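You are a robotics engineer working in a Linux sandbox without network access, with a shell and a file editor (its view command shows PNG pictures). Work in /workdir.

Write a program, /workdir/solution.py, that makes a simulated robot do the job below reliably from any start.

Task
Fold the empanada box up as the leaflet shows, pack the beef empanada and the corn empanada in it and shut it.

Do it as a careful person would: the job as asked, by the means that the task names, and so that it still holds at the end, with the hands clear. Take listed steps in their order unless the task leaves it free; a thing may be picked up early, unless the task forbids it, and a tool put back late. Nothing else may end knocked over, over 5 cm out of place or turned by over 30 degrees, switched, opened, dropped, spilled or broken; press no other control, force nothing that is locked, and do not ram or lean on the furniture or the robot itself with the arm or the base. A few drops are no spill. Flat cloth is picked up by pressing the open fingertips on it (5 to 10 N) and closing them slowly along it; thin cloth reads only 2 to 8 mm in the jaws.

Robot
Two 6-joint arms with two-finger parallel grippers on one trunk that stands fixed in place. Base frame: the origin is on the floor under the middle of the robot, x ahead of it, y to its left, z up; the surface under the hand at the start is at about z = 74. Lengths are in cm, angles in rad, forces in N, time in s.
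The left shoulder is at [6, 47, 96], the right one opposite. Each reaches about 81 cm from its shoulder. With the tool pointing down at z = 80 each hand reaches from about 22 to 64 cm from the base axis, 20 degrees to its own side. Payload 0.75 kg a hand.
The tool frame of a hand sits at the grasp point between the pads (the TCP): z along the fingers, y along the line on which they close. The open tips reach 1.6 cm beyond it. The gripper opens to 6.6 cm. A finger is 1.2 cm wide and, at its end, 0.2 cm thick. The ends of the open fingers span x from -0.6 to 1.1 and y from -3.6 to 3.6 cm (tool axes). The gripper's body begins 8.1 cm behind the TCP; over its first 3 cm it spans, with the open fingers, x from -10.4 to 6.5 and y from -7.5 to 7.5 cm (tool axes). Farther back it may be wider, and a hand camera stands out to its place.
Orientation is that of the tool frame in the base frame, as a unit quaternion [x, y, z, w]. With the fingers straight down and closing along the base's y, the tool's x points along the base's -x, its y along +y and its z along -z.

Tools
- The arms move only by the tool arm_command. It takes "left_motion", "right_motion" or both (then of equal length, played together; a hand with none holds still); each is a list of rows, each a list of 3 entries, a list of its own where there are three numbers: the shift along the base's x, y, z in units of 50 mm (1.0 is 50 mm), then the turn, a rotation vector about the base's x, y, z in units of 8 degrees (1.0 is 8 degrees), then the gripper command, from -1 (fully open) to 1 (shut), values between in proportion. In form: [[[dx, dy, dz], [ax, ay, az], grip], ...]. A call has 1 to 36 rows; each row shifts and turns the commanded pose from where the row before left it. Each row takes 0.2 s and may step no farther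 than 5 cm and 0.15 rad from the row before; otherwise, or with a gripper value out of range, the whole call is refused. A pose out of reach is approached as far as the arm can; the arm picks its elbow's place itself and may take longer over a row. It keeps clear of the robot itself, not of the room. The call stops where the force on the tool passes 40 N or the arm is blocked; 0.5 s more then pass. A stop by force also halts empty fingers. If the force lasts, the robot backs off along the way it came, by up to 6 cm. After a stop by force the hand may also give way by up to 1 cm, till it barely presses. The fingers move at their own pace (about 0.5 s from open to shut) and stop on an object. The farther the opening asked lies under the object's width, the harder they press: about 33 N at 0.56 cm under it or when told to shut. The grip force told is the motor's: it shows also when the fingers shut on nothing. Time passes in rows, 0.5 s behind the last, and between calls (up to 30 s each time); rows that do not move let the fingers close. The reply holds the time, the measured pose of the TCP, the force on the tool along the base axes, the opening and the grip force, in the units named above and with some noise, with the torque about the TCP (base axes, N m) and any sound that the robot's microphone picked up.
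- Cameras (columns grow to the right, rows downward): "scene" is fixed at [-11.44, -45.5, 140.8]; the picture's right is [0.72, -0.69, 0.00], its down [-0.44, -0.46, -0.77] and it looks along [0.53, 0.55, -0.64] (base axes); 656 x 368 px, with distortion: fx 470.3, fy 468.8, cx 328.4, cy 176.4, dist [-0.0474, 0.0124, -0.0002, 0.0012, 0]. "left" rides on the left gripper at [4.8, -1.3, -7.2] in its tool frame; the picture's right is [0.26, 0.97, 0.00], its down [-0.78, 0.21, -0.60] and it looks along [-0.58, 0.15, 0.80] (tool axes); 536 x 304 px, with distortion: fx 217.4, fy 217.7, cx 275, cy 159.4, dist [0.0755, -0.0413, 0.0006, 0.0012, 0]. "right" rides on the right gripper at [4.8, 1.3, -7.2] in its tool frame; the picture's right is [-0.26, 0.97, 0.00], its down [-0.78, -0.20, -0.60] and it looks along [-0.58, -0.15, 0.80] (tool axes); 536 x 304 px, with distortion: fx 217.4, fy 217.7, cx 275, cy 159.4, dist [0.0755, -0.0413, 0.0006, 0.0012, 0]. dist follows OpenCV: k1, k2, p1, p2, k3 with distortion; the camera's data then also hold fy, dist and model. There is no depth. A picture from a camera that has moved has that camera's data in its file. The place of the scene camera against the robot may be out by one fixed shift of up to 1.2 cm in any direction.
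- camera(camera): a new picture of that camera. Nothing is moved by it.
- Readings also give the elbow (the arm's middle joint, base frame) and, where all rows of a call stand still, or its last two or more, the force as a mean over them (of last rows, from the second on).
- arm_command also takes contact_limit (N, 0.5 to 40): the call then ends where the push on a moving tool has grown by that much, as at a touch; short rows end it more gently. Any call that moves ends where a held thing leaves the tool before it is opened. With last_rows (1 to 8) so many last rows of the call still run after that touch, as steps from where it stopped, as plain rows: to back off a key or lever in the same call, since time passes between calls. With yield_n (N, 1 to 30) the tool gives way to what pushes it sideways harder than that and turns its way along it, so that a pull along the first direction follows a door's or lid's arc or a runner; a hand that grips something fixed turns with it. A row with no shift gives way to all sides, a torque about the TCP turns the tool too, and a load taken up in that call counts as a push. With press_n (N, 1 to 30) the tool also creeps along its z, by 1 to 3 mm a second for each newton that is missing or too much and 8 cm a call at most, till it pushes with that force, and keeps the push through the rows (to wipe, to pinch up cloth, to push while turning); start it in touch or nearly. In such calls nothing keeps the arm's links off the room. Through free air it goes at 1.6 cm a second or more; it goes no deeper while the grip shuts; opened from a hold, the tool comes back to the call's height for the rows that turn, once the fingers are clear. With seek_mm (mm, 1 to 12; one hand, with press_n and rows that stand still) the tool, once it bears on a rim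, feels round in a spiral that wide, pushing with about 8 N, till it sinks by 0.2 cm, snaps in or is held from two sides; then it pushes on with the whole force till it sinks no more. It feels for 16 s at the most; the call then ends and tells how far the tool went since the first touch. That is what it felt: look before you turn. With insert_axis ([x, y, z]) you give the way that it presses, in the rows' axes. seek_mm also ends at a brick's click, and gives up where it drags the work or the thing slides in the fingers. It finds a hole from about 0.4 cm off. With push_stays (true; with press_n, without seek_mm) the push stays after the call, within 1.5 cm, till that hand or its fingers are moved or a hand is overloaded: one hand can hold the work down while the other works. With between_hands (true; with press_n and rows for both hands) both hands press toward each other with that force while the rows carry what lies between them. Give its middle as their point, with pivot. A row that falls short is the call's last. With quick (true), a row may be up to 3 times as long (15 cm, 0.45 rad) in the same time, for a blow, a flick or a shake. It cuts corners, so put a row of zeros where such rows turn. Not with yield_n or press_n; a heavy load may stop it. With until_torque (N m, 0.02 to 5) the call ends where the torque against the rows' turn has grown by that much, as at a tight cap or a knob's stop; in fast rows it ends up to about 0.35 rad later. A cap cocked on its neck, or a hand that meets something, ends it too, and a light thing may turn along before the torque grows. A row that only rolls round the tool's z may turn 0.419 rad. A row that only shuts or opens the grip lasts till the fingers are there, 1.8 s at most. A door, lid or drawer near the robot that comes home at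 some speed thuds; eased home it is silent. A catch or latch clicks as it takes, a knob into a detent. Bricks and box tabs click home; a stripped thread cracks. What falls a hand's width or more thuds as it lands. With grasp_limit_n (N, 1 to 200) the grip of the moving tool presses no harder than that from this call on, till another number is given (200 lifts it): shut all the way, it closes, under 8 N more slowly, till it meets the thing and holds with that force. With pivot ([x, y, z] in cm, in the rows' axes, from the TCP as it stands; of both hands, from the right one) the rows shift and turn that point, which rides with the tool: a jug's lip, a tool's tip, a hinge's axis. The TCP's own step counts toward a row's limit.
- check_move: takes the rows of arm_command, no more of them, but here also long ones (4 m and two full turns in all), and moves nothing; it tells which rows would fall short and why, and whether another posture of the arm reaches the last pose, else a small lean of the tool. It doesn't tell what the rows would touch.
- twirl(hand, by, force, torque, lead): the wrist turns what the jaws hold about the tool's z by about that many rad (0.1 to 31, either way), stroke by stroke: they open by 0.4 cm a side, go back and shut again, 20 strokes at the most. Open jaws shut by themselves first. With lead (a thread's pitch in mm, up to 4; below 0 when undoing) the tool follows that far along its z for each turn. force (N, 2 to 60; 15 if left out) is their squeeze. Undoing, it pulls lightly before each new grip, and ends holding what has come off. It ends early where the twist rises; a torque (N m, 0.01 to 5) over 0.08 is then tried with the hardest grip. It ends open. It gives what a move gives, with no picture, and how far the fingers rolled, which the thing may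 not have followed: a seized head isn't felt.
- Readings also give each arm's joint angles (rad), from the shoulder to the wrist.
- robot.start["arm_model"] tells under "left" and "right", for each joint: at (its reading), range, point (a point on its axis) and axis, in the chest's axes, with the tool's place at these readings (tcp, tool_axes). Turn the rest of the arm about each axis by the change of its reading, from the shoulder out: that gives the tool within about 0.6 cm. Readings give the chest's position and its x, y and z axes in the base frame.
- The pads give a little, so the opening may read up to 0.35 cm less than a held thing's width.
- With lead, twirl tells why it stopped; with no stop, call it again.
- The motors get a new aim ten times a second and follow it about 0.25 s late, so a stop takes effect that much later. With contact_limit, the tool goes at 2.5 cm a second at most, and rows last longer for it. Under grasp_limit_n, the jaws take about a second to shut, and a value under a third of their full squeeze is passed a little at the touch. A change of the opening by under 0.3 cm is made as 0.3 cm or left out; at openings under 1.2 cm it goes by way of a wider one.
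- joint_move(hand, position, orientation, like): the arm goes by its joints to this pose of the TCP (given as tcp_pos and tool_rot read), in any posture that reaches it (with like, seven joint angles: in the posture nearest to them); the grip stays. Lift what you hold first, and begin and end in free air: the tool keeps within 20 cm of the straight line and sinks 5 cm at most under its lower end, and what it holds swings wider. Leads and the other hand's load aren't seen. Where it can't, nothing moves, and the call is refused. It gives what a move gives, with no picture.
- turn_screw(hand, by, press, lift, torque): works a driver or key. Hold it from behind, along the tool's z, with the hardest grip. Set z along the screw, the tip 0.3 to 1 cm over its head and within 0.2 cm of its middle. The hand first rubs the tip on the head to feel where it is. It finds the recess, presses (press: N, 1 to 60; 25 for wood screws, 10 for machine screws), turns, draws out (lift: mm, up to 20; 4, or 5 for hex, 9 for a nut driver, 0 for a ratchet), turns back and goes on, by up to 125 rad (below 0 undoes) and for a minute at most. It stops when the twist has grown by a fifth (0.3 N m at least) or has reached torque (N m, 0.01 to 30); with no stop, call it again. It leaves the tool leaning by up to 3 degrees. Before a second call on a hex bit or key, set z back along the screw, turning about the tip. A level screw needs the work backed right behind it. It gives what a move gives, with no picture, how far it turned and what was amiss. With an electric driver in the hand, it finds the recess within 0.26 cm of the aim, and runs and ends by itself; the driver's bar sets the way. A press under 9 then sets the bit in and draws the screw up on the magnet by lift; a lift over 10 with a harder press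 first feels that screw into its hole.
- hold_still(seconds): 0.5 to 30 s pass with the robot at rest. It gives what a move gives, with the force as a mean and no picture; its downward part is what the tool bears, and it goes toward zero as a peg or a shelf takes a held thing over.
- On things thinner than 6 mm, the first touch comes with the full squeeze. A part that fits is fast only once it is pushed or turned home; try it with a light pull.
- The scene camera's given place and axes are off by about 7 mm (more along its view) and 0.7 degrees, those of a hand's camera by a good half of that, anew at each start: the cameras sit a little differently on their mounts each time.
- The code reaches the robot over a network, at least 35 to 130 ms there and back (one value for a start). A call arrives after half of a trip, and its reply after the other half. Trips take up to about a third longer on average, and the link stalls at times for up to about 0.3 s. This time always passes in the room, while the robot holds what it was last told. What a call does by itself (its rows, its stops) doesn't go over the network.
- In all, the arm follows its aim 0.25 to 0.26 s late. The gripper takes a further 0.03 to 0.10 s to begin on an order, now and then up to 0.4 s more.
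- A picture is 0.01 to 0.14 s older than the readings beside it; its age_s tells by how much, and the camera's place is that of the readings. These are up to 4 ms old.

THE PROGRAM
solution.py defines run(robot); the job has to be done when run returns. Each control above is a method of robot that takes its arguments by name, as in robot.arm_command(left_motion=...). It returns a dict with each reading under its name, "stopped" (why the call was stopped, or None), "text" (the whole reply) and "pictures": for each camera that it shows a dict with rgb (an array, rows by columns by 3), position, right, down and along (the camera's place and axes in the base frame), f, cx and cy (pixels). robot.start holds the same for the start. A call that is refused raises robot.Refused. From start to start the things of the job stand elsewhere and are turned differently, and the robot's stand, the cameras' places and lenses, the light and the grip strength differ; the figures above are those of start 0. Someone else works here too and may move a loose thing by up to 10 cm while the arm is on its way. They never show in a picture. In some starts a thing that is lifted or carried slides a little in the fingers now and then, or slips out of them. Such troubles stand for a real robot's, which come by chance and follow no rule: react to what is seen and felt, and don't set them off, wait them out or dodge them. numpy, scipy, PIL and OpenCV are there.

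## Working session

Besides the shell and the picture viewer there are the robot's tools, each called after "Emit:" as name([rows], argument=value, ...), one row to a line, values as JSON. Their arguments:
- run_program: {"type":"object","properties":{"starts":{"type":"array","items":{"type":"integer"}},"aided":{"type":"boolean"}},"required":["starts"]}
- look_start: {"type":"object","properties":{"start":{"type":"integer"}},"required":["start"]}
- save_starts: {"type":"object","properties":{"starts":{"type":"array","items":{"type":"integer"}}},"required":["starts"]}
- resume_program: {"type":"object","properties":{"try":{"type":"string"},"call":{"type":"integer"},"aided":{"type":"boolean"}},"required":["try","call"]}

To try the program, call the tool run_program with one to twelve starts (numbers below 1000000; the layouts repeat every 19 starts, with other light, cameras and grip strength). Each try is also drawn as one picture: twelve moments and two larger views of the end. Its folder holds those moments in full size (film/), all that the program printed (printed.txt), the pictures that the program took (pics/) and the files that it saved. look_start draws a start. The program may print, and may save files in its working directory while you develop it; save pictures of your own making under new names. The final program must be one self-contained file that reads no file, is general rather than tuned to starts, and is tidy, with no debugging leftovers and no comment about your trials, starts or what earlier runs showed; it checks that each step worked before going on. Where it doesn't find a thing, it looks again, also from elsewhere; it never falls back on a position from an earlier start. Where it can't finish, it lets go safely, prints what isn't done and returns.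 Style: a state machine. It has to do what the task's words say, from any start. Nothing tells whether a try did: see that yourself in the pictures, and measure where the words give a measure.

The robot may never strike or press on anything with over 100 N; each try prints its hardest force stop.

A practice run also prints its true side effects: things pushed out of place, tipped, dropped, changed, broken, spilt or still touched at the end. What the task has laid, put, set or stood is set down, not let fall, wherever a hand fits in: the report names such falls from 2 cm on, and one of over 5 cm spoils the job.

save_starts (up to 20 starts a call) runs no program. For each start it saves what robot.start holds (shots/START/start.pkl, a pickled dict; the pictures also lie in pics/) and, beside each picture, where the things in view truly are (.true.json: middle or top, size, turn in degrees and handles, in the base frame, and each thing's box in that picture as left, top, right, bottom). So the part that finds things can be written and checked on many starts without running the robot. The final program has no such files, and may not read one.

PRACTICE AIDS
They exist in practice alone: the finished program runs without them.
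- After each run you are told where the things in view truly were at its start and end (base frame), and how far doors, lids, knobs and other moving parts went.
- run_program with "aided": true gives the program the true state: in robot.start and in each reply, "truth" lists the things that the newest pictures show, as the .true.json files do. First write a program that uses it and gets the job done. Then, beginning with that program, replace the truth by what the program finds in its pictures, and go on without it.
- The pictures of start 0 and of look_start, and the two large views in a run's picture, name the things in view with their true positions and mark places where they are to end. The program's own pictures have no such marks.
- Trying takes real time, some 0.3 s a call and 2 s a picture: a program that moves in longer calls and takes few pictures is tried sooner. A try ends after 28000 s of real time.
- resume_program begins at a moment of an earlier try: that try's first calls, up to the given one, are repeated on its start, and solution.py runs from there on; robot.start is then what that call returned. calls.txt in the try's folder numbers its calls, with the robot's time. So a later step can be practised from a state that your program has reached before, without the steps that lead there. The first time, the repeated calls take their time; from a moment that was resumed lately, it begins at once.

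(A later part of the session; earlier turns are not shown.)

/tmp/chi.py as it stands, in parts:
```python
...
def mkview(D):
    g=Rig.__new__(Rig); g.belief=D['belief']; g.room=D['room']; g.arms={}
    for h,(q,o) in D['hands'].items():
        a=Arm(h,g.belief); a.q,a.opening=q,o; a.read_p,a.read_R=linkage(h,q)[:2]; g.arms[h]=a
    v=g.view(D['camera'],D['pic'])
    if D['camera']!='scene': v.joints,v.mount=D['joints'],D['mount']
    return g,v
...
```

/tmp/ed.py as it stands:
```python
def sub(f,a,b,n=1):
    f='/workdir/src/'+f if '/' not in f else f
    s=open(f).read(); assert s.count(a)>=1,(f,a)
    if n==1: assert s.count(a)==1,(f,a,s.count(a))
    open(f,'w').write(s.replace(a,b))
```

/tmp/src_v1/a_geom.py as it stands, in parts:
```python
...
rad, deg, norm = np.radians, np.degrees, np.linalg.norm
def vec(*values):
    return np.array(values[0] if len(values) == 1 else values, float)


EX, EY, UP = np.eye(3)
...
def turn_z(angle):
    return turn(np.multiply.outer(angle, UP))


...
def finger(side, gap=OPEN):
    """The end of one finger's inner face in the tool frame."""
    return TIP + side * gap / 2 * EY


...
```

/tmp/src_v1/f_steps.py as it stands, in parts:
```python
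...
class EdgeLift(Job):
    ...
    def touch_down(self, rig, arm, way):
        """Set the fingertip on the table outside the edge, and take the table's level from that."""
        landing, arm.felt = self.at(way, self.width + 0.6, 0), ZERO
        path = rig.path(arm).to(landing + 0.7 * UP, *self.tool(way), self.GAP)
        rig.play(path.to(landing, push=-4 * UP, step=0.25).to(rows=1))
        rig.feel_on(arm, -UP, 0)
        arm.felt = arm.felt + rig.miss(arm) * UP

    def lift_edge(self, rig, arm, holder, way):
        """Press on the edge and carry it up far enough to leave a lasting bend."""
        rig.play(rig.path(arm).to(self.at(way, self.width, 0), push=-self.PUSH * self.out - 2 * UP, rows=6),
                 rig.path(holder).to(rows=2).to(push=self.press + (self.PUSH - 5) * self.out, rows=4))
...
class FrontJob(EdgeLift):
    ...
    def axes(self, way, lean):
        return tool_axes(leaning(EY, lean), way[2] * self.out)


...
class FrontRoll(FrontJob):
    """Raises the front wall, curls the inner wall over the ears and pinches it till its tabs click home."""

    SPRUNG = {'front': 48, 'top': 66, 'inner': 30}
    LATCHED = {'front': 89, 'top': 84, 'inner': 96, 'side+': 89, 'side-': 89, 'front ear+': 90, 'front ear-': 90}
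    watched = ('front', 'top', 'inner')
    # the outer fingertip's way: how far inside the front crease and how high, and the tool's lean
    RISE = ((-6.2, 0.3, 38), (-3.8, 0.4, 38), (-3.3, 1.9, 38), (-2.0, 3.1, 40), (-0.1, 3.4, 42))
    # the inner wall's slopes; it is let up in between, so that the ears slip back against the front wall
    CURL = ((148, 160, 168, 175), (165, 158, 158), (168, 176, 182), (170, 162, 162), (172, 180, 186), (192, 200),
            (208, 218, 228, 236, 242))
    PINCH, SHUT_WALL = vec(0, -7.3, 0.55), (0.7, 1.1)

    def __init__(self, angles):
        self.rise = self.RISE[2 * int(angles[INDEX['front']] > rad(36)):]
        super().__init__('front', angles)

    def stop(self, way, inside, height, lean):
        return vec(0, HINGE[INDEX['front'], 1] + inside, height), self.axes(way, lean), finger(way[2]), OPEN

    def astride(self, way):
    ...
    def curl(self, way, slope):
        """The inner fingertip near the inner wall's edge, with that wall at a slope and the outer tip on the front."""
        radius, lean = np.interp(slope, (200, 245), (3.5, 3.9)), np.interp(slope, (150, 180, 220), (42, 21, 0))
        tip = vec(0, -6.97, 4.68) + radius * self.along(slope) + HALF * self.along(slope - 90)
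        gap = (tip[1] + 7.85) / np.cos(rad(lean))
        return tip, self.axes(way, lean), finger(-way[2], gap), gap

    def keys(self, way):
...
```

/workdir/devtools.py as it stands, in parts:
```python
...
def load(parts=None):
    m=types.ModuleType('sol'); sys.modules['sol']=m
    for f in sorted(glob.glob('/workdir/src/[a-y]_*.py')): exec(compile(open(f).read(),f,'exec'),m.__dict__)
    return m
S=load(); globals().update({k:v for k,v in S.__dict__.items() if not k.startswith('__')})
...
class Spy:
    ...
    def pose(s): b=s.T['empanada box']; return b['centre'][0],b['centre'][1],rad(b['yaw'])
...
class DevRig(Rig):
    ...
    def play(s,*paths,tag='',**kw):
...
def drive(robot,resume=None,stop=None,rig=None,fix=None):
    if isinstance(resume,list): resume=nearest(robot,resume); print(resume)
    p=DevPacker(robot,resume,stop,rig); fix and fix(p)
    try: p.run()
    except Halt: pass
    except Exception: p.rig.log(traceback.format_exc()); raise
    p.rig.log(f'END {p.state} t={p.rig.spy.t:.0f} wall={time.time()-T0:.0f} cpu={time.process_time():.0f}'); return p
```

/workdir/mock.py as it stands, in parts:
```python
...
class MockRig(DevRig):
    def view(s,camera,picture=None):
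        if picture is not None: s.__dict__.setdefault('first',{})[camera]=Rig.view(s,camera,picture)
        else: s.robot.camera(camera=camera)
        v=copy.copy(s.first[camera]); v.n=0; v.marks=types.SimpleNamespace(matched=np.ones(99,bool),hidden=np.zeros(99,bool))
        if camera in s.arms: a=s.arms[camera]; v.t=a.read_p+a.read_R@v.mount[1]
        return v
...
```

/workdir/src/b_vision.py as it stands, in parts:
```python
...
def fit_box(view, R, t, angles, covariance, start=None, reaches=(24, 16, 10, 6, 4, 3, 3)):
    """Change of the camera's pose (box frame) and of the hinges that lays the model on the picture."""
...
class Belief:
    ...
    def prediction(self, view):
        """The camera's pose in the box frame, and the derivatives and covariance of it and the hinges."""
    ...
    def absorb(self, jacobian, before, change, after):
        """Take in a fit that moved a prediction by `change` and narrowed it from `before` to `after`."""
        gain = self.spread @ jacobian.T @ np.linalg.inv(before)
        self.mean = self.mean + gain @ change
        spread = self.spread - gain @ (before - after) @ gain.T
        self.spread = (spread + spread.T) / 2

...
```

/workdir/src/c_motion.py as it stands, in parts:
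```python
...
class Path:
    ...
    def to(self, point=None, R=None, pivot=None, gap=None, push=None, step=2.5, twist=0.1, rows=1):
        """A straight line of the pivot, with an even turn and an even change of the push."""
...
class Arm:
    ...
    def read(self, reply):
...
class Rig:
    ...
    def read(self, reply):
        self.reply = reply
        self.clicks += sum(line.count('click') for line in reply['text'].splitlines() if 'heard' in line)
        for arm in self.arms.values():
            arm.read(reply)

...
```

```bash
cd /workdir && python3 - <<'E'
import sys; sys.path.insert(0,'/tmp')
from ed import sub
sub('f_steps.py','''(-2.0, 3.1, 40), (-0.1, 3.4, 42))''','''(-2.0, 3.1, 40), (-0.35, 3.4, 42))''')
sub('f_steps.py','''    PINCH, SHUT_WALL = vec(0, -7.3, 0.55), (0.7, 1.1)
''','''    PINCH, SHUT_WALL, ON_EARS = vec(0, -7.3, 0.55), (0.7, 1.1), 10.0
''')
sub('f_steps.py','''        return tip, self.axes(way, lean), finger(-way[2], gap), gap
''','''        return tip - np.interp(slope, (200, 236), (0.25, 0)) * EY, self.axes(way, lean), finger(-way[2], gap), gap

    def roll(self, rig, arm, way, slopes):
        path = rig.path(arm)
        for slope in slopes:
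            push = vec(0, np.interp(slope, (160, 190), (3.5, 1.5)), -np.interp(slope, (160, 185, 200, 246), (0, 3, 7, 3)))
            path.to(*self.curl(way, slope), push, rows=3)
        rig.play(path)

    def clear_ears(self, rig, arm, way, slope):
        """While the inner wall bears on the ears, let it up and try again with the front wall leaning out more."""
        for _ in range(3):
            if arm.force[2] > self.ON_EARS:
                arm.felt = arm.felt - 0.3 * EY
                self.roll(rig, arm, way, (170, 160, 160))
                self.roll(rig, arm, way, np.linspace(170, slope, 3))
''')
sub('f_steps.py','''            path = rig.path(arm)
            for slope in slopes:
                point, R, pivot, gap = self.curl(way, slope)
                push = vec(0, np.interp(slope, (160, 190), (3.5, 1.5)),
                           -np.interp(slope, (160, 185, 200, 246), (0, 3, 7, 3)))
                path.to(point, R, pivot, gap, push, rows=3)
            rig.play(path)
''','''            self.roll(rig, arm, way, slopes)
            if 175 <= slopes[-1] <= 200:
                self.clear_ears(rig, arm, way, slopes[-1])
''')
s=open('mock.py').read().replace("hidden=np.zeros(99,bool))","hidden=np.zeros(99,bool),shown=np.ones(99,bool))"); open('mock.py','w').write(s)
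E
cat > solution.py <<'E'
import sys; sys.path.insert(0,'/workdir')
from devtools import *
def run(robot):
    bias=float(open('/workdir/bias.txt').read()); print('bias',bias)
    P=S.FrontRoll.perform
    def perform(s,rig,arm,holder,way):
        b=rig.belief; t=rig.spy.T['empanada box']; ax=turn_z(b.pose[2])[:2,1]
        b.mean[b.BOX[:2]]+=ax*(bias+0.2-(b.pose[:2]-t['centre'][:2])@ax); P(s,rig,arm,holder,way)
    S.FrontRoll.perform=perform
    drive(robot,resume=('076_start22',370),stop=lambda p:p.state!='front' or p.tries['front'] or p.troubles['front']>=3)
E
echo 0.4 > bias.txt; time python3 mock.py 17 3
```

```text
17 done 1212s 539c 116p cpu49 M Sir1.0 M For0.8 M Sil0.7 M Fol0.8 Eal1.0 Eal0.9 Eal0.9 Eal0.7 M Tol0.6 Frl0.6 Lir1.0 Wir0.8 Wir1.0 M Wir1.0 Wir1.0 M Flr1.0 Bar1.0 M Par1.0 Par0.8 Shl0.9
3 done 1321s 592c 128p cpu74 M Sir0.2 M Sil0.1 M Fol0.8 M Fol0.7 Eal1.0 Eal0.9 Eal0.7 M Eal0.8 M Lil0.7 M Tol0.1 M Frl0.5 Wir0.9 Wir1.0 M Wir1.0 Wir0.8 M Fll1.0 M Bal0.9 Par1.0 Par0.5 M Shl0.8
real	2m4.234s
user	1m56.766s
sys	0m7.804s
```

Emit:
resume_program(try="076_start22", call=370, aided=true)

```text
start 22: the program ran to its end; ended at 1293 s after 45 calls; force stops 0; side effects: none; picture: runs/078_start22/film.png
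truly, at the start (base frame, cm): empanada box middle [48.3, 34.3, 74.1], turned -9.0 degrees; beef empanada middle [48.0, -8.9, 76.1], turned -108.0 degrees; empanada box inside top [48.4, 34.4, 74.3], turned -9.0 degrees; corn empanada middle [39.0, -4.7, 76.1], turned -123.0 degrees; serving board middle [43.5, -6.8, 74.4], turned -115.0 degrees; empanada box left side middle [38.0, 35.8, 74.1], turned to 0.0 degrees (shut 90.0, open 0.0); empanada box left front ear middle [36.5, 25.7, 74.1], turned to -0.0 degrees (shut 90.0, open 0.0); empanada box front wall middle [46.9, 24.4, 74.1], turned to -0.0 degrees (shut 90.0, open 0.0); empanada box wall top middle [46.5, 21.9, 74.1], turned to -0.0 degrees (shut 90.0, open 0.0); empanada box left back ear middle [39.5, 45.6, 74.1], turned to 0.0 degrees (shut 90.0, open 0.0); empanada box inner wall middle [46.1, 19.4, 74.1], turned to 0.0 degrees (shut 90.0, open 0.0); empanada box back wall middle [49.8, 44.1, 74.1], turned to -0.0 degrees (shut 90.0, open 0.0); empanada box right side middle [58.6, 32.7, 74.1], turned to 0.0 degrees (shut 90.0, open 0.0); empanada box right front ear middle [57.1, 22.6, 74.1], turned to -0.0 degrees (shut 90.0, open 0.0); empanada box right back ear middle [60.1, 42.5, 74.1], turned to 0.0 degrees (shut 90.0, open 0.0); empanada box left lid wing middle [42.0, 55.0, 74.1], turned to 0.0 degrees (shut 90.0, open 0.0)
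truly, at the end (base frame, cm): empanada box middle [33.1, 20.2, 74.2], turned -180.0 degrees; beef empanada middle [48.0, -8.9, 76.1], turned -108.0 degrees; empanada box inside top [33.1, 20.0, 74.3], turned -180.0 degrees; corn empanada middle [39.0, -4.7, 76.1], turned -123.0 degrees; empanada box wall top middle [33.0, 27.6, 78.7], turned to 80.8 degrees (shut 90.0, open 0.0); empanada box right side middle [24.9, 20.2, 76.4], turned to 88.8 degrees (shut 90.0, open 0.0); empanada box inner wall middle [33.0, 27.2, 76.5], turned to 98.2 degrees (shut 90.0, open 0.0); empanada box front wall middle [33.0, 27.9, 76.4], turned to 89.4 degrees (shut 90.0, open 0.0); empanada box right back ear middle [27.4, 12.9, 76.4], turned to 90.0 degrees (shut 90.0, open 0.0); empanada box left side middle [41.3, 20.2, 76.4], turned to 88.8 degrees (shut 90.0, open 0.0); empanada box left back ear middle [38.8, 12.8, 76.4], turned to 88.3 degrees (shut 90.0, open 0.0); empanada box back wall middle [33.1, 10.3, 74.2], turned to -0.0 degrees (shut 90.0, open 0.0); empanada box right lid wing middle [23.7, 2.6, 79.2], turned to 0.2 degrees (shut 90.0, open 0.0); empanada box lid middle [33.1, 2.8, 79.0], turned to 43.0 degrees (shut 90.0, open 0.0); empanada box lid flap middle [33.2, -3.7, 85.2], turned to 1.4 degrees (shut 90.0, open 0.0); empanada box left lid wing middle [42.6, 2.6, 79.2], turned to 0.1 degrees (shut 90.0, open 0.0)
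truly, parts that move: empanada box left side turns from 90 (shut) to 0 (open) degrees: 0 at the start, 0 to 137.1 on the way, 88.8 at the end; empanada box left front ear turns from 90 (shut) to 0 (open) degrees: -0 at the start, -3.5 to 123 on the way, 89.6 at the end; empanada box front wall turns from 90 (shut) to 0 (open) degrees: -0 at the start, -4.5 to 96.8 on the way, 89.4 at the end; empanada box wall top turns from 90 (shut) to 0 (open) degrees: -0 at the start, -0.7 to 106.7 on the way, 80.8 at the end; empanada box left back ear turns from 90 (shut) to 0 (open) degrees: 0 at the start, -3.6 to 148 on the way, 88.3 at the end; empanada box inner wall turns from 90 (shut) to 0 (open) degrees: 0 at the start, 0 to 110.6 on the way, 98.2 at the end; empanada box back wall turns from 90 (shut) to 0 (open) degrees: -0 at the start, -2.6 to 8.9 on the way, -0 at the end; empanada box right side turns from 90 (shut) to 0 (open) degrees: 0 at the start, 0 to 130.3 on the way, 88.8 at the end
bias 0.4
```

```bash
cd /workdir; sed -n '/JOB FrontRoll/,$p' runs/078_start22/log.txt | cut -c1-200
```

```text
JOB FrontRoll front 0.47 left (0, 0, 1, 38) hold ([0.0, 5.0], 31) at [33.3, 20.0],180 cpu5
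  378 fit r BAD 16/24 d[0.0, 0.0],0.0
  379 fit s ok 117/173 d[-0.09, -0.26],-0.6
379 CHECK_BOX err[0.2, -0.5],-1.1 T~67(63) I~7(13) L~53(48) S+~77(71) S-~82(74) | 33.0,20.2,-179  cpu0
380 take_hold |r e[0.25,0.15,-0.02] 0.3 F[2,9,11] | 33.0,20.3,-179 L=42
381 take_hold |r e[0.44,0.52,-0.1] 2.1 F[-2,-7,20] | 32.8,19.9,-179 
382 take_hold |r e[0.44,0.51,-0.11] 2.0 F[1,2,24] | 32.8,19.9,-179 
  384 fit l ok 38/56 d[-0.07, 0.19],-1.4
384 CHECK_BOX err[0.4, -0.0],-2.5 T~67(63) I~7(13) L~53(42) S+~77(71) S-~82(74) | 32.8,19.9,-179  cpu0
385 touch_down |l e[0.15,-0.03,0.02] 0.4 F[3,-1,5] | 32.8,19.9,-179 
386 perform |l e[0.07,-0.08,-0.04] 0.3 F[1,-7,0] | 32.8,19.9,-179 F=93 T=48 S+=73 S-=75 Ef+=111 Ef-=108
387 roll |l e[0.25,-0.03,0.55] 0.8 F[6,-8,9] o4.82/0 | 32.8,19.9,-179 F=97 I=23 L=43 S+=76 S-=76 Ef+=124 Ef-=123
388 roll |l e[0.19,0.07,0.16] 0.4 F[-1,-3,2] o4.9/2 | 32.8,19.9,-179 F=95 T=52 I=16 Ef+=118 Ef-=118
389 roll |l e[0.17,-0.12,0.66] 0.8 F[11,-14,22] o4.81/0 | 32.8,19.9,-179 T=47 I=32 S+=79 S-=79 Ef+=120 Ef-=119
390 roll |l e[0.22,0.17,0.15] 0.7 F[-3,-3,2] o4.9/2 | 32.8,19.9,-179 F=92 T=55 I=17 S+=78 Ef+=109 Ef-=108
391 roll |l e[0.2,0.08,0.4] 0.7 F[5,-7,8] o4.82/0 | 32.8,19.9,-179 F=93 T=54 I=30 S+=82 S-=82 Ef+=112 Ef-=111
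392 roll |l e[0.15,0.15,0.09] 0.4 F[-2,-2,2] o4.88/1 | 32.8,19.9,-179 F=91 T=58 I=18 S-=83 Ef+=103 Ef-=100
393 roll |l e[0.19,0.05,0.03] 0.2 F[4,-5,7] o4.55/0 | 32.8,19.9,-179 T=64 I=32 S+=86 S-=85 Ef-=99
394 roll |l e[0.23,-0.06,-0.3] 0.5 F[2,-3,2] o4.25/0 | 32.8,19.9,-179 F=90 T=84 I=29 S+=88 S-=88 Ef+=94 Ef-=94
395 STOP at key 14 stopped in row 15 (left hand): the held thing left the tool; the commanded pose is now the measured one 32.9,19.9,-179 T=98 I=51 S+=90 S-=90 Ef+=90 Ef-=90
396 roll |l e[0.15,-0.29,-0.08] 0.5 F[3,-6,8] o2.84/4 | 32.9,19.9,-179 
397 perform |l e[0.05,-0.35,-0] 0.5 F[2,-7,8] o3.12/5 | 32.9,19.8,-179 I=52
398 perform |l e[-0,-0.39,-0.1] 1.0 F[-4,-2,-0] o0.82/33 | 32.9,19.8,-179 T=70 I=110 S+=88 S-=88
399 perform |l e[-0,-0.33,-0.11] 0.8 F[-3,-0,-1] o0.85/33 | 32.9,19.8,-179 I=111
400 perform |l e[-0.04,-0.46,-0.14] 1.1 F[4,-7,3] o0.86/33 | 32.9,19.8,-180 T=79 I=102 S+=89 S-=89
401 perform |l e[-0.02,-0.39,-0.15] 0.6 F[-3,0,-3] o0.82/33 | 32.9,19.8,-180 T=77 I=103
402 perform |l e[-0,-0.3,-0.13] 0.7 F[-2,-1,-0] o0.86/33 | 32.9,19.8,-180 T=76 I=104
403 perform |l e[-0.03,-0.45,-0.17] 0.9 F[3,-7,4] o0.86/34 | 32.9,19.8,-180 T=81 I=100 heard: click, click
404 perform |l e[-0,0.07,-0.27] 0.2 F[-2,3,-3] o2.96/0 | 32.9,19.8,-180 F=89 I=98
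405 perform |l e[0.25,0.03,-0.3] 0.4 F[-0,-1,-3] | 32.9,19.8,-180 
406 JUMP left [-0.002, -0.0, 0.002, 0.0, 0.0, -0.004]
409 run |r e[0.18,0.3,-0.57] 1.1 F[-3,-6,-2] | 33.1,20.2,-180 
410 JUMP right [-0.024, -0.008, 0.022, 0.017, -0.019, -0.032]
  414 fit l ok 204/239 d[0.51, 0.67],1.9
  415 fit s ok 242/327 d[-0.01, 0.07],0.1
415 INSPECT err[0.5, -0.2],0.5 L~53(43) | 33.1,20.2,-180 Fl=1.4 cpu1
== 415 front t=1293 wall=2044 cpu=11
END front t=1293 wall=2044 cpu=11
```

```bash
cd /workdir && cat > /tmp/reg.py <<'E'
import sys; sys.path.insert(0,'/tmp')
from chi import *
rng=np.random.default_rng(0); C=Counter()
for d in sorted(sum((glob.glob(f'/workdir/runs/{p}*') for p in sys.argv[1:]),[])):
    for f in sorted(glob.glob(d+'/v*.pkl')):
        D=pickle.load(open(f,'rb')); b=D['belief']
        if not b.has_box or abs(b.spread[50,50]-0.16)>1e-6: continue
        g,v=mkview(D); kind='scene' if D['camera']=='scene' else 'hand'
        for dist in (0,3,6,10):
            t=copy.deepcopy(b); a=rng.uniform(0,6.28); t.mean[t.BOX[:2]]+=dist*vec(np.cos(a),np.sin(a)); p0=t.pose
            R,tt,J,before=t.prediction(v); fit=fit_box(v,R,tt,t.angles,before); C[kind,dist,'n']+=1
            if fit is None: continue
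            ch,after,m=fit; chi=ch@np.linalg.solve(before,ch); t.absorb(J,before,ch,after); sh=norm((t.pose-p0)*[1,1,15]); n=m.matched.sum()
            for name,shown in (('old',(~m.hidden).sum()),('new',m.shown.sum())):
                ok=n>=max(20,.6*shown) and chi<60
                lim=1.0 if name=='new' and kind=='hand' else 2.0
                C[kind,dist,name+' confirm']+=bool(ok and sh<lim and n>27)
                C[kind,dist,name+' amiss']+=bool((not ok and shown>35) or (ok and sh>lim))
for kind in ('hand','scene'):
    for dist in (0,3,6,10): print(kind,dist,{k[2]:v for k,v in C.items() if k[:2]==(kind,dist)})
E
OMP_NUM_THREADS=1 timeout 400 python3 /tmp/reg.py 076_start22 076_start36 076_start33 071_start11 071_start15 071_start4 071_start8; echo -0.75 > bias.txt
```

```text
hand 0 {'n': 283, 'old confirm': 229, 'old amiss': 24, 'new confirm': 234, 'new amiss': 15}
hand 3 {'n': 283, 'old confirm': 28, 'old amiss': 220, 'new confirm': 3, 'new amiss': 243}
hand 6 {'n': 283, 'old confirm': 1, 'old amiss': 262, 'new confirm': 1, 'new amiss': 259}
hand 10 {'n': 283, 'old confirm': 0, 'old amiss': 243, 'new confirm': 0, 'new amiss': 242}
scene 0 {'n': 57, 'old confirm': 43, 'old amiss': 14, 'new confirm': 48, 'new amiss': 9}
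scene 3 {'n': 57, 'old confirm': 43, 'old amiss': 14, 'new confirm': 49, 'new amiss': 8}
scene 6 {'n': 57, 'old confirm': 12, 'old amiss': 45, 'new confirm': 14, 'new amiss': 43}
scene 10 {'n': 57, 'old confirm': 1, 'old amiss': 55, 'new confirm': 1, 'new amiss': 53}
```

```bash
cd /workdir && cat > /tmp/reg2.py <<'E'
import sys; sys.path.insert(0,'/tmp')
from chi import *
rng=np.random.default_rng(0); O=defaultdict(list)
for d in sorted(sum((glob.glob(f'/workdir/runs/{p}*') for p in sys.argv[1:]),[])):
    for f in sorted(glob.glob(d+'/v*scene.pkl')):
        D=pickle.load(open(f,'rb')); b=D['belief']
        if not b.has_box or abs(b.spread[50,50]-0.16)>1e-6: continue
        g,v=mkview(D)
        for dist in (0,2,3,6):
            t=copy.deepcopy(b); a=rng.uniform(0,6.28); t.mean[t.BOX[:2]]+=dist*vec(np.cos(a),np.sin(a)); p0=t.pose
            R,tt,J,before=t.prediction(v); fit=fit_box(v,R,tt,t.angles,before)
            if fit is None: continue
            ch,after,m=fit; chi=ch@np.linalg.solve(before,ch); t.absorb(J,before,ch,after); sh=norm((t.pose-p0)*[1,1,15]); n=m.matched.sum()
            if n>=max(20,.6*m.shown.sum()) and chi<60: O[dist].append((sh,chi,norm((t.pose-b.pose)[:2])))
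for k,o in O.items(): print(k,len(o),np.percentile(o,[2,10,50,90,98],axis=0).round(2).T.tolist())
E
OMP_NUM_THREADS=1 timeout 300 python3 /tmp/reg2.py 076 071
```

```text
0 90 [[0.03, 0.06, 0.13, 0.27, 0.39], [0.06, 0.12, 0.4, 1.21, 1.8], [0.02, 0.04, 0.11, 0.22, 0.38]]
2 90 [[0.25, 0.38, 0.63, 0.97, 1.19], [2.19, 3.76, 7.17, 11.49, 13.76], [0.84, 1.12, 1.39, 1.66, 1.83]]
3 89 [[0.36, 0.64, 0.99, 1.46, 1.62], [5.75, 9.17, 17.26, 25.93, 29.02], [1.39, 1.62, 2.06, 2.43, 2.73]]
6 18 [[0.45, 0.55, 0.87, 1.8, 1.97], [5.0, 9.65, 30.31, 52.93, 57.29], [4.04, 4.2, 5.16, 5.55, 5.65]]
```

```bash
cd /workdir; ls; wc -l src/*.py; grep -n "def check_box" -A70 src/g_look.py
```

```text
__pycache__
bias.txt
build.py
built.py
ctl.py
dev.py
devtools.py
ends.py
exp.py
feas.py
geo0.py
id1.py
id2.py
id3.py
kin.py
lg
ll
mock.py
mockall
mont.py
offl.py
pics
runs
shots
solution.py
solution_v1.py
src
start0
t1.py
t10.py
t11.py
t12.py
t13.py
t2.py
t3.py
t30.py
t4.py
t5.py
t6.py
t7.py
t8.py
t9.py
v
vis.py
vis0.py
   236 src/a_geom.py
   326 src/b_vision.py
   301 src/c_motion.py
   102 src/d_room.py
   153 src/e_plan.py
   697 src/f_steps.py
   357 src/g_look.py
   149 src/h_move.py
   177 src/i_pack.py
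   244 src/j_main.py
  2742 total
281:def check_box(rig, arm, close_look=True):
282-    """See that the box is still there just before a hand touches it, and refine its pose by that hand's camera.
283-
284-    From close by one edge may be taken for another, so a larger shift is left for the scene camera to decide.
285-    """
286-    belief, before, amiss = rig.belief, rig.belief.pose, False
287-    belief.loosen_box(0.4, 0.02)
288-    for camera in (arm.hand, 'scene') if close_look else ['scene']:
289-        view, trial = rig.view(camera), copy.deepcopy(belief)
290-        if not match_box(trial, view):
291-            amiss |= view.marks is not None and view.marks.shown.sum() > 35
292-            continue
293-        shift = norm((trial.pose - before) * [1, 1, 15])
294-        if shift > 2.0:
295-            belief.expect_box(*trial.pose, 0.8, 0.04)
296-            raise Moved('the box has shifted')
297-        if shift > 1.0 and camera != 'scene':
298-            amiss = True
299-            continue
300-        belief.take_over(trial)
301-        if view.marks.matched.sum() > 27:
302-            return
303-    if amiss and rig.wary:
304-        raise Moved('the box is not where it was')
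305-
306-
307-def calibrate(rig, arm, count=4):
308-    """Look at the box in several different postures, which tells the arm's errors; returns the views."""
309-    origin, axes = on_table(rig.belief.pose)
310-    middle = origin + 6 * axes[:, 1]
311-    nearer = middle + 9 * axes[:, 1] * np.sign((shoulder(arm.hand) - middle) @ axes[:, 1])
312-    p, R, q = map(np.concatenate, zip(*(viewpoints(rig, arm, spot, (27, 34)) for spot in (middle, nearer))))
313-    views, tried, weights = [], [arm.q], vec(1, 1, 1, 1.5, 1.5, 0.6)
314-    while len(views) < count and len(tried) <= count + 3 and len(q):
315-        view = look_from_best(rig, arm, p, R, -cdist(q * weights, vec(tried) * weights).min(1))
316-        tried.append(arm.q)
317-        if match_box(rig.belief, view) or match_box(
318-                rig.belief, view, locate_box(rig.belief, view, rig.belief.pose, (7, 7, 0.25))[0]):
319-            views.append(view)
320-    arm.calibrated = len(tried) > 2
321-    return views
322-
323-
324-def map_room(rig, views):
325-    board, board_score = locate_board(rig.belief, views)
326-    leaflet, leaflet_score = locate_leaflet(rig.belief, views)
327-    rig.room.board = board if board_score > 0.5 else None
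328-    rig.room.leaflet = leaflet if leaflet_score > 0.5 else None
329-    rig.room.table = locate_table(rig.belief, views)
330-
331-
332-def survey(rig):
333-    """Find the table, the box, the board and the leaflet, and learn the arms' and cameras' errors."""
334-    pictures = rig.robot.start['pictures']
335-    views = [rig.view('scene', pictures['scene'])]
336-    views += [look_with(rig, arm, pictures[arm.hand]) for arm in rig.arms.values()]
337-    for arm in rig.arms.values():
338-        rig.jump(arm, inverse(arm.hand, *parked(arm.hand)))
339-    views.append(rig.view('scene'))
340-    map_room(rig, views)
341-    found = find_box(rig.belief, [view for view in views if view.camera != 'right'], *ANYWHERE)
342-    for spot in LOOKOUTS['left']:
343-        if found is None:
344-            views.append(look_down(rig, rig.left, spot))
345-            found = find_box(rig.belief, views[-1:], *ANYWHERE)
346-    if found is None:
347-        raise Trouble('the box was not found')
348-    rig.belief.take_over(found)
349-    for view in views:
350-        match_box(rig.belief, view)
351-    map_room(rig, views)
```

```bash
cd /workdir; grep -n "class FrontRoll" -A170 src/*.py | cut -d- -f2- | head -220
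```

```text
src/f_steps.py:622:class FrontRoll(FrontJob):
623-    """Raises the front wall, curls the inner wall over the ears and pinches it till its tabs click home."""
624-
625-    SPRUNG = {'front': 48, 'top': 66, 'inner': 30}
626-    LATCHED = {'front': 89, 'top': 84, 'inner': 96, 'side+': 89, 'side-': 89, 'front ear+': 90, 'front ear-': 90}
627-    watched = ('front', 'top', 'inner')
628-    # the outer fingertip's way: how far inside the front crease and how high, and the tool's lean
629-    RISE = ((-6.2, 0.3, 38), (-3.8, 0.4, 38), (-3.3, 1.9, 38), (-2.0, 3.1, 40), (-0.35, 3.4, 42))
630-    # the inner wall's slopes; it is let up in between, so that the ears slip back against the front wall
631-    CURL = ((148, 160, 168, 175), (165, 158, 158), (168, 176, 182), (170, 162, 162), (172, 180, 186), (192, 200),
632-            (208, 218, 228, 236, 242))
633-    PINCH, SHUT_WALL, ON_EARS = vec(0, -7.3, 0.55), (0.7, 1.1), 10.0
634-
635-    def __init__(self, angles):
636-        self.rise = self.RISE[2 * int(angles[INDEX['front']] > rad(36)):]
637-        super().__init__('front', angles)
638-
639-    def stop(self, way, inside, height, lean):
640-        return vec(0, HINGE[INDEX['front'], 1] + inside, height), self.axes(way, lean), finger(way[2]), OPEN
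641-
642-    def astride(self, way):
643-        """Where the open fingers are ready to go down on both sides of the inner wall."""
644-        point, R, pivot, gap = self.stop(way, *self.rise[0])
645-        return point - 5.5 * R[:, 2], R, pivot, gap
646-
647-    def curl(self, way, slope):
648-        """The inner fingertip near the inner wall's edge, with that wall at a slope and the outer tip on the front."""
649-        radius, lean = np.interp(slope, (200, 245), (3.5, 3.9)), np.interp(slope, (150, 180, 220), (42, 21, 0))
650-        tip = vec(0, -6.97, 4.68) + radius * self.along(slope) + HALF * self.along(slope - 90)
651-        gap = (tip[1] + 7.85) / np.cos(rad(lean))
652-        return tip - np.interp(slope, (200, 236), (0.25, 0)) * EY, self.axes(way, lean), finger(-way[2], gap), gap
653-
654-    def roll(self, rig, arm, way, slopes):
655-        path = rig.path(arm)
656-        for slope in slopes:
657-            push = vec(0, np.interp(slope, (160, 190), (3.5, 1.5)), -np.interp(slope, (160, 185, 200, 246), (0, 3, 7, 3)))
658-            path.to(*self.curl(way, slope), push, rows=3)
659-        rig.play(path)
660-
661-    def clear_ears(self, rig, arm, way, slope):
662-        """While the inner wall bears on the ears, let it up and try again with the front wall leaning out more."""
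663-        for _ in range(3):
664-            if arm.force[2] > self.ON_EARS:
665-                arm.felt = arm.felt - 0.3 * EY
666-                self.roll(rig, arm, way, (170, 160, 160))
667-                self.roll(rig, arm, way, np.linspace(170, slope, 3))
668-
669-    def keys(self, way):
670-        return tool_keys([(self.at(way, self.width + 0.6, 0), *self.tool(way), 0), self.astride(way),
671-                          *(self.stop(way, *stop) for stop in self.rise[::2]), self.curl(way, 245)])
672-
673-    def perform(self, rig, arm, holder, way):
674-        clicks = rig.clicks
675-        self.touch_down(rig, arm, way)
676-        rig.belief.expect_angles(self.SPRUNG)
677-        path = rig.path(arm).to(*self.astride(way)[:3], push=ZERO, step=1.5).to(gap=OPEN, rows=3)
678-        for stop in self.rise:
679-            point, R, pivot, gap = self.stop(way, *stop)
680-            push = 3.5 * unit(np.cross(self.axis, point - HINGE[INDEX['front']])) * (stop != self.rise[0])
681-            path.to(point, R, pivot, gap, push, step=0.7, rows=3)
682-        rig.play(path)
683-        for slopes in self.CURL:
684-            self.roll(rig, arm, way, slopes)
685-            if 175 <= slopes[-1] <= 200:
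686-                self.clear_ears(rig, arm, way, slopes[-1])
687-        rig.play(rig.path(arm).to(vec(0, -7.9, self.PINCH[2]), pivot=finger(way[2], 3.3), gap=3.3, push=EY, rows=5))
688-        for lean in (0, 4, -5) * 4:
689-            rig.play(rig.path(arm).to(self.PINCH, self.axes(way, lean), TIP, 0, rows=4).to(rows=2))
690-            if rig.clicks > clicks or arm.holds_card():
691-                break
692-        pinched = self.SHUT_WALL[0] < arm.opening < self.SHUT_WALL[1]
693-        rig.play(rig.path(arm).to(self.PINCH + 0.4 * UP, self.axes(way, 0), gap=3.0, push=ZERO, rows=3))
694-        if pinched or rig.clicks > clicks:
695-            rig.belief.expect_angles(self.LATCHED, 0.5)
696-            self.watched = ['front']
697-        rig.play(rig.path(arm).to(vec(0, -8.3, 1.2), pivot=finger(way[2]), gap=OPEN, rows=4).by(6 * UP, step=1.5))
```

```bash
cd /workdir; cat src/j_main.py
```

```text
# ---------------------------------------------------------------- the job, state by state

class GiveUp(Exception):
    """A step has failed too often."""


class OutOfReach(Trouble):
    """There is no place for the box at which the hands can do a step."""


def let_go(rig):
    """Take the load off both hands, open them, and draw them back out of the box."""
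    for arm in sorted(rig.arms.values(), key=lambda arm: arm.push[2], reverse=True):
        gap = min(max(arm.gap, arm.opening + 2.0), OPEN) if arm.opening > 0.08 else arm.gap
        for way in (-arm.aim()[1][:, 2], UP) if norm(arm.aim()[0] - PARKED[arm.hand]) > 3 else ():
            try:
                rig.play(Path(arm).to(gap=gap, push=ZERO, rows=3).by(6 * way, step=1.0))
                break
            except Trouble:
                continue
    rig.squeeze = FULL_SQUEEZE
    for _ in range(2):
        for arm in rig.arms.values():
            try:
                park(rig, arm)
            except Trouble:
                continue


class Packer:
    """The state machine. Each state does one piece of work, or finds that none is left, and names the next state."""

    WORK = {'survey': 'find the box', 'sides': 'fold up the sides', 'ears': 'fold in the ears',
            'front': 'lock the front wall', 'lid': 'lift the lid', 'wings': 'fold the wings',
            'flap': 'fold the flap', 'back': 'raise the back wall', 'pack': 'pack the empanadas',
            'shut': 'shut the box'}
    MOST_TRIES, MOST_TROUBLES, GOOD_ENOUGH = 5, 8, 0.55

    def __init__(self, robot):
        self.rig, self.state = Rig(robot), 'survey'
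        self.tries, self.troubles, self.started = Counter(), Counter(), set()
        self.doubtful, self.other_shape, self.packed = None, {}, []

    def run(self):
        while self.state != 'done':
            try:
                self.state = self.step()
            except (Trouble, GiveUp, self.rig.robot.Refused) as trouble:
                print(f'{self.state}: {trouble}')
                let_go(self.rig)
                self.troubles[self.state] += 0.5 if isinstance(trouble, Moved) else 1
                if isinstance(trouble, GiveUp) or self.troubles[self.state] >= self.MOST_TROUBLES:
                    left = list(self.WORK)[list(self.WORK).index(self.state):]
                    print('Not done:', ', '.join(self.WORK[state] for state in left))
                    return
                self.doubtful = (self.doubtful or []) if self.state != 'survey' else None
                self.rig.wary = not isinstance(trouble, Moved)
        park(self.rig, *self.rig.arms.values())
        print('The box is folded, packed and shut.')

    def step(self):
        self.look_again()
        return getattr(self, self.state)()

    def look_again(self):
        """Look at the box, if anything has happened to it; if it is lost, the last step may have ended otherwise."""
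        if self.doubtful is None:
            return
        belief, before = self.rig.belief, self.rig.belief.pose
        try:
            inspect(self.rig, self.doubtful)
        except Lost:
            shape, self.other_shape = self.other_shape, {name: belief.angle(name) for name in self.other_shape}
            belief.expect_angles(shape)
            raise
        self.rig.wary |= norm(belief.pose - before) > 1.5
        self.doubtful, self.other_shape = None, {}

    def short_of(self, name, degrees):
        """Whether a hinge is still short of an angle; a little less will do after each try."""
        return self.rig.belief.angle(name) < degrees - 3 * self.tries[name]

    def choose(self, jobs, also, needed):
        """The job that is easiest now, with its stance; first moves the box if none is easy enough."""
        rig = self.rig

        def best(pose, least=0.0):
            options = [(*stance, job) for job in jobs for stance in [job.stance(rig, pose, least)] if stance]
            return max(options, default=(0,),
                       key=lambda option: option[0] - 0.2 * len(rig.setbacks[type(option[-1]), option[-1].name]))

        def suits(pose, least):
            score = best(pose, least)[0]
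            return min(score, 0.5 + 0.5 * (also.stance(rig, pose) or (0,))[0]) if score and also else score

        for _ in range(4):
            score = best(rig.belief.pose)[0]
            move = score < self.GOOD_ENOUGH and plan_move(rig, suits, score + 0.15 * (score > 0), jobs[0].home)
            if not move:
                break
            self.doubtful = []
            move_box(rig, *move)
            self.look_again()
            for arm in rig.arms.values():
                if not arm.calibrated:  # the box was too far away for it
                    calibrate(rig, arm)
        score, *stance = best(rig.belief.pose)
        if score <= needed:
            raise OutOfReach(f'the hands cannot get at the {jobs[0].name}')
        return stance

    def do(self, *jobs, also=None, needed=0.0):
        *stance, job = self.choose(jobs, also, needed)
        if self.tries[job.name] >= self.MOST_TRIES:
            raise GiveUp(f'the {job.name} does not come right')
        before, self.other_shape = {name: self.rig.belief.angle(name) for name in job.outcome}, job.outcome
        try:
            job.run(self.rig, *stance)
        except NoWay:
            self.rig.dead_ends.append((job.name, *stance[:2], self.rig.belief.pose))
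            raise
        except Trouble as trouble:
            self.rig.setbacks[type(job), job.name] += [] if isinstance(trouble, Moved) else [stance]
            raise
        finally:
            self.doubtful = job.watched
        self.tries[job.name] += 1
        self.rig.setbacks[type(job), job.name].append(stance)  # should it be needed again, this way has not done it
        self.troubles.clear()
        self.rig.wary, self.other_shape = True, before
        self.look_again()
        return job

    def survey(self):
        survey(self.rig)
        return 'sides'

    def sides(self):
        angles = self.rig.belief.angles
        jobs = [Fold('side' + end, angles) for end in '+-' if end in self.started and self.short_of('side' + end, 77)]
        jobs += [SideStart(ear + end, angles) for end in '+-' if end not in self.started
                 for ear in ('back ear', 'front ear')]
        if not jobs:
            self.tries -= Counter({name: self.MOST_TRIES for name in NAMES if 'ear' in name})
            return 'ears'
        job = self.do(*jobs)
        if isinstance(job, SideStart):
            self.started.add(job.name[-1])
        elif self.rig.belief.angle(job.name) < 20:
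            self.started.remove(job.name[-1])
        return 'sides'

    def ears(self):
        jobs = [Ear(ear + end, self.rig.belief.angles) for ear, least in (('front ear', 62), ('back ear', 81))
                for end in '+-' if self.short_of(ear + end, least)]
        if not jobs:
            return 'front'
        self.do(*jobs)
        return 'ears'

    def front(self):
        belief = self.rig.belief
        front, curl = belief.angle('front'), belief.angle('top') + belief.angle('inner')
        if front > 80 and curl > 160:
            belief.expect_angles(FrontRoll.LATCHED, 0.5)
            return 'lid'
        creased = 'top' in self.started and front + curl > (125 if front > 40 else 70)
        job = (FrontRoll if creased else TopRecrease if curl > 60 else TopCrease)(belief.angles)
        try:
            self.do(job, needed=0.0 if self.lid_is_up() else 0.2)
            self.started = self.started - {'top'} if creased else self.started | {'top'}
        except OutOfReach:
            if self.lid() == 'wings':  # with its lid up the box is shorter and can go nearer to the other hand
                raise
        return 'front'

    def lid_is_up(self):
        return self.rig.belief.angle('back') + self.rig.belief.angle('lid') > 30

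    def lid(self):
        if self.lid_is_up():
            return 'wings'
        self.do(LidLift(self.rig.belief.angles))
        return 'lid'

    def wings(self):
        jobs = [(WingTwist if self.rig.belief.angle(name) < 55 else WingPinch)(name, self.rig.belief.angles)
                for name in ('wing+', 'wing-') if self.short_of(name, 90)]
        if not jobs:
            return 'flap'
        self.do(*jobs)
        return 'wings'

    def flap(self):
        self.do(FlapTwist(self.rig.belief.angles))
        return 'flap' if self.short_of('back', 12) else 'back'

    def back(self):
        self.do(BackWall(self.rig.belief.angles))
        return 'back' if self.short_of('back', 30) else 'pack'

    def loose_pastry(self):
        """An empanada that is not in the tray yet."""
        rig = self.rig
        board = [] if rig.room.board is None else [rig.room.board]
        for spot in (*board, *LOOKOUTS['right'], rig.belief.pose - (0, 12, 0)):
            view = look_down(rig, rig.right, spot)
            if board:
                pose, score = locate_board(rig.belief, [view], board[0], (12, 12, 0.5))
                rig.room.board = pose if score > 0.55 else rig.room.board
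            for pose in find_pastries(rig, view):
                if not in_tray(rig, pose):
                    return pose
        raise Trouble('no empanada was found')

    def pack(self):
        rig = self.rig
        if self.tries['empanada'] or self.troubles['pack']:
            view = look_down(rig, rig.right, rig.belief.pose)
            self.packed = [pose for pose in find_pastries(rig, view) if in_tray(rig, pose)]
        good = [pose for pose in self.packed if well_packed(rig, pose)]
        if len(good) == 2:
            return 'shut'
        askew = [pose for pose in self.packed if not well_packed(rig, pose)]
        pastry = askew[0] if askew else self.loose_pastry()
        taken = [np.sign(rig.on_box(vec(*pose[:2], TABLE))[0]) for pose in good + askew[1:]]
        job = Pack(rig, pastry, [half for half in (1, -1) if half not in taken])
        if askew and not job.stance(rig, rig.belief.pose):
            if len(self.packed) == 2:
                return 'shut'
            job = Pack(rig, self.loose_pastry(), [-np.sign(rig.on_box(vec(*pastry[:2], TABLE))[0])])
        self.do(job, also=Shut(rig.belief.angles))
        return 'pack'

    def shut(self):
        self.do(Shut(self.rig.belief.angles))
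        back, lid = self.rig.belief.angle('back'), self.rig.belief.angle('lid')
        return 'done' if back > 76 and back + lid > 173 else 'shut'


def run(robot):
    Packer(robot).run()
```

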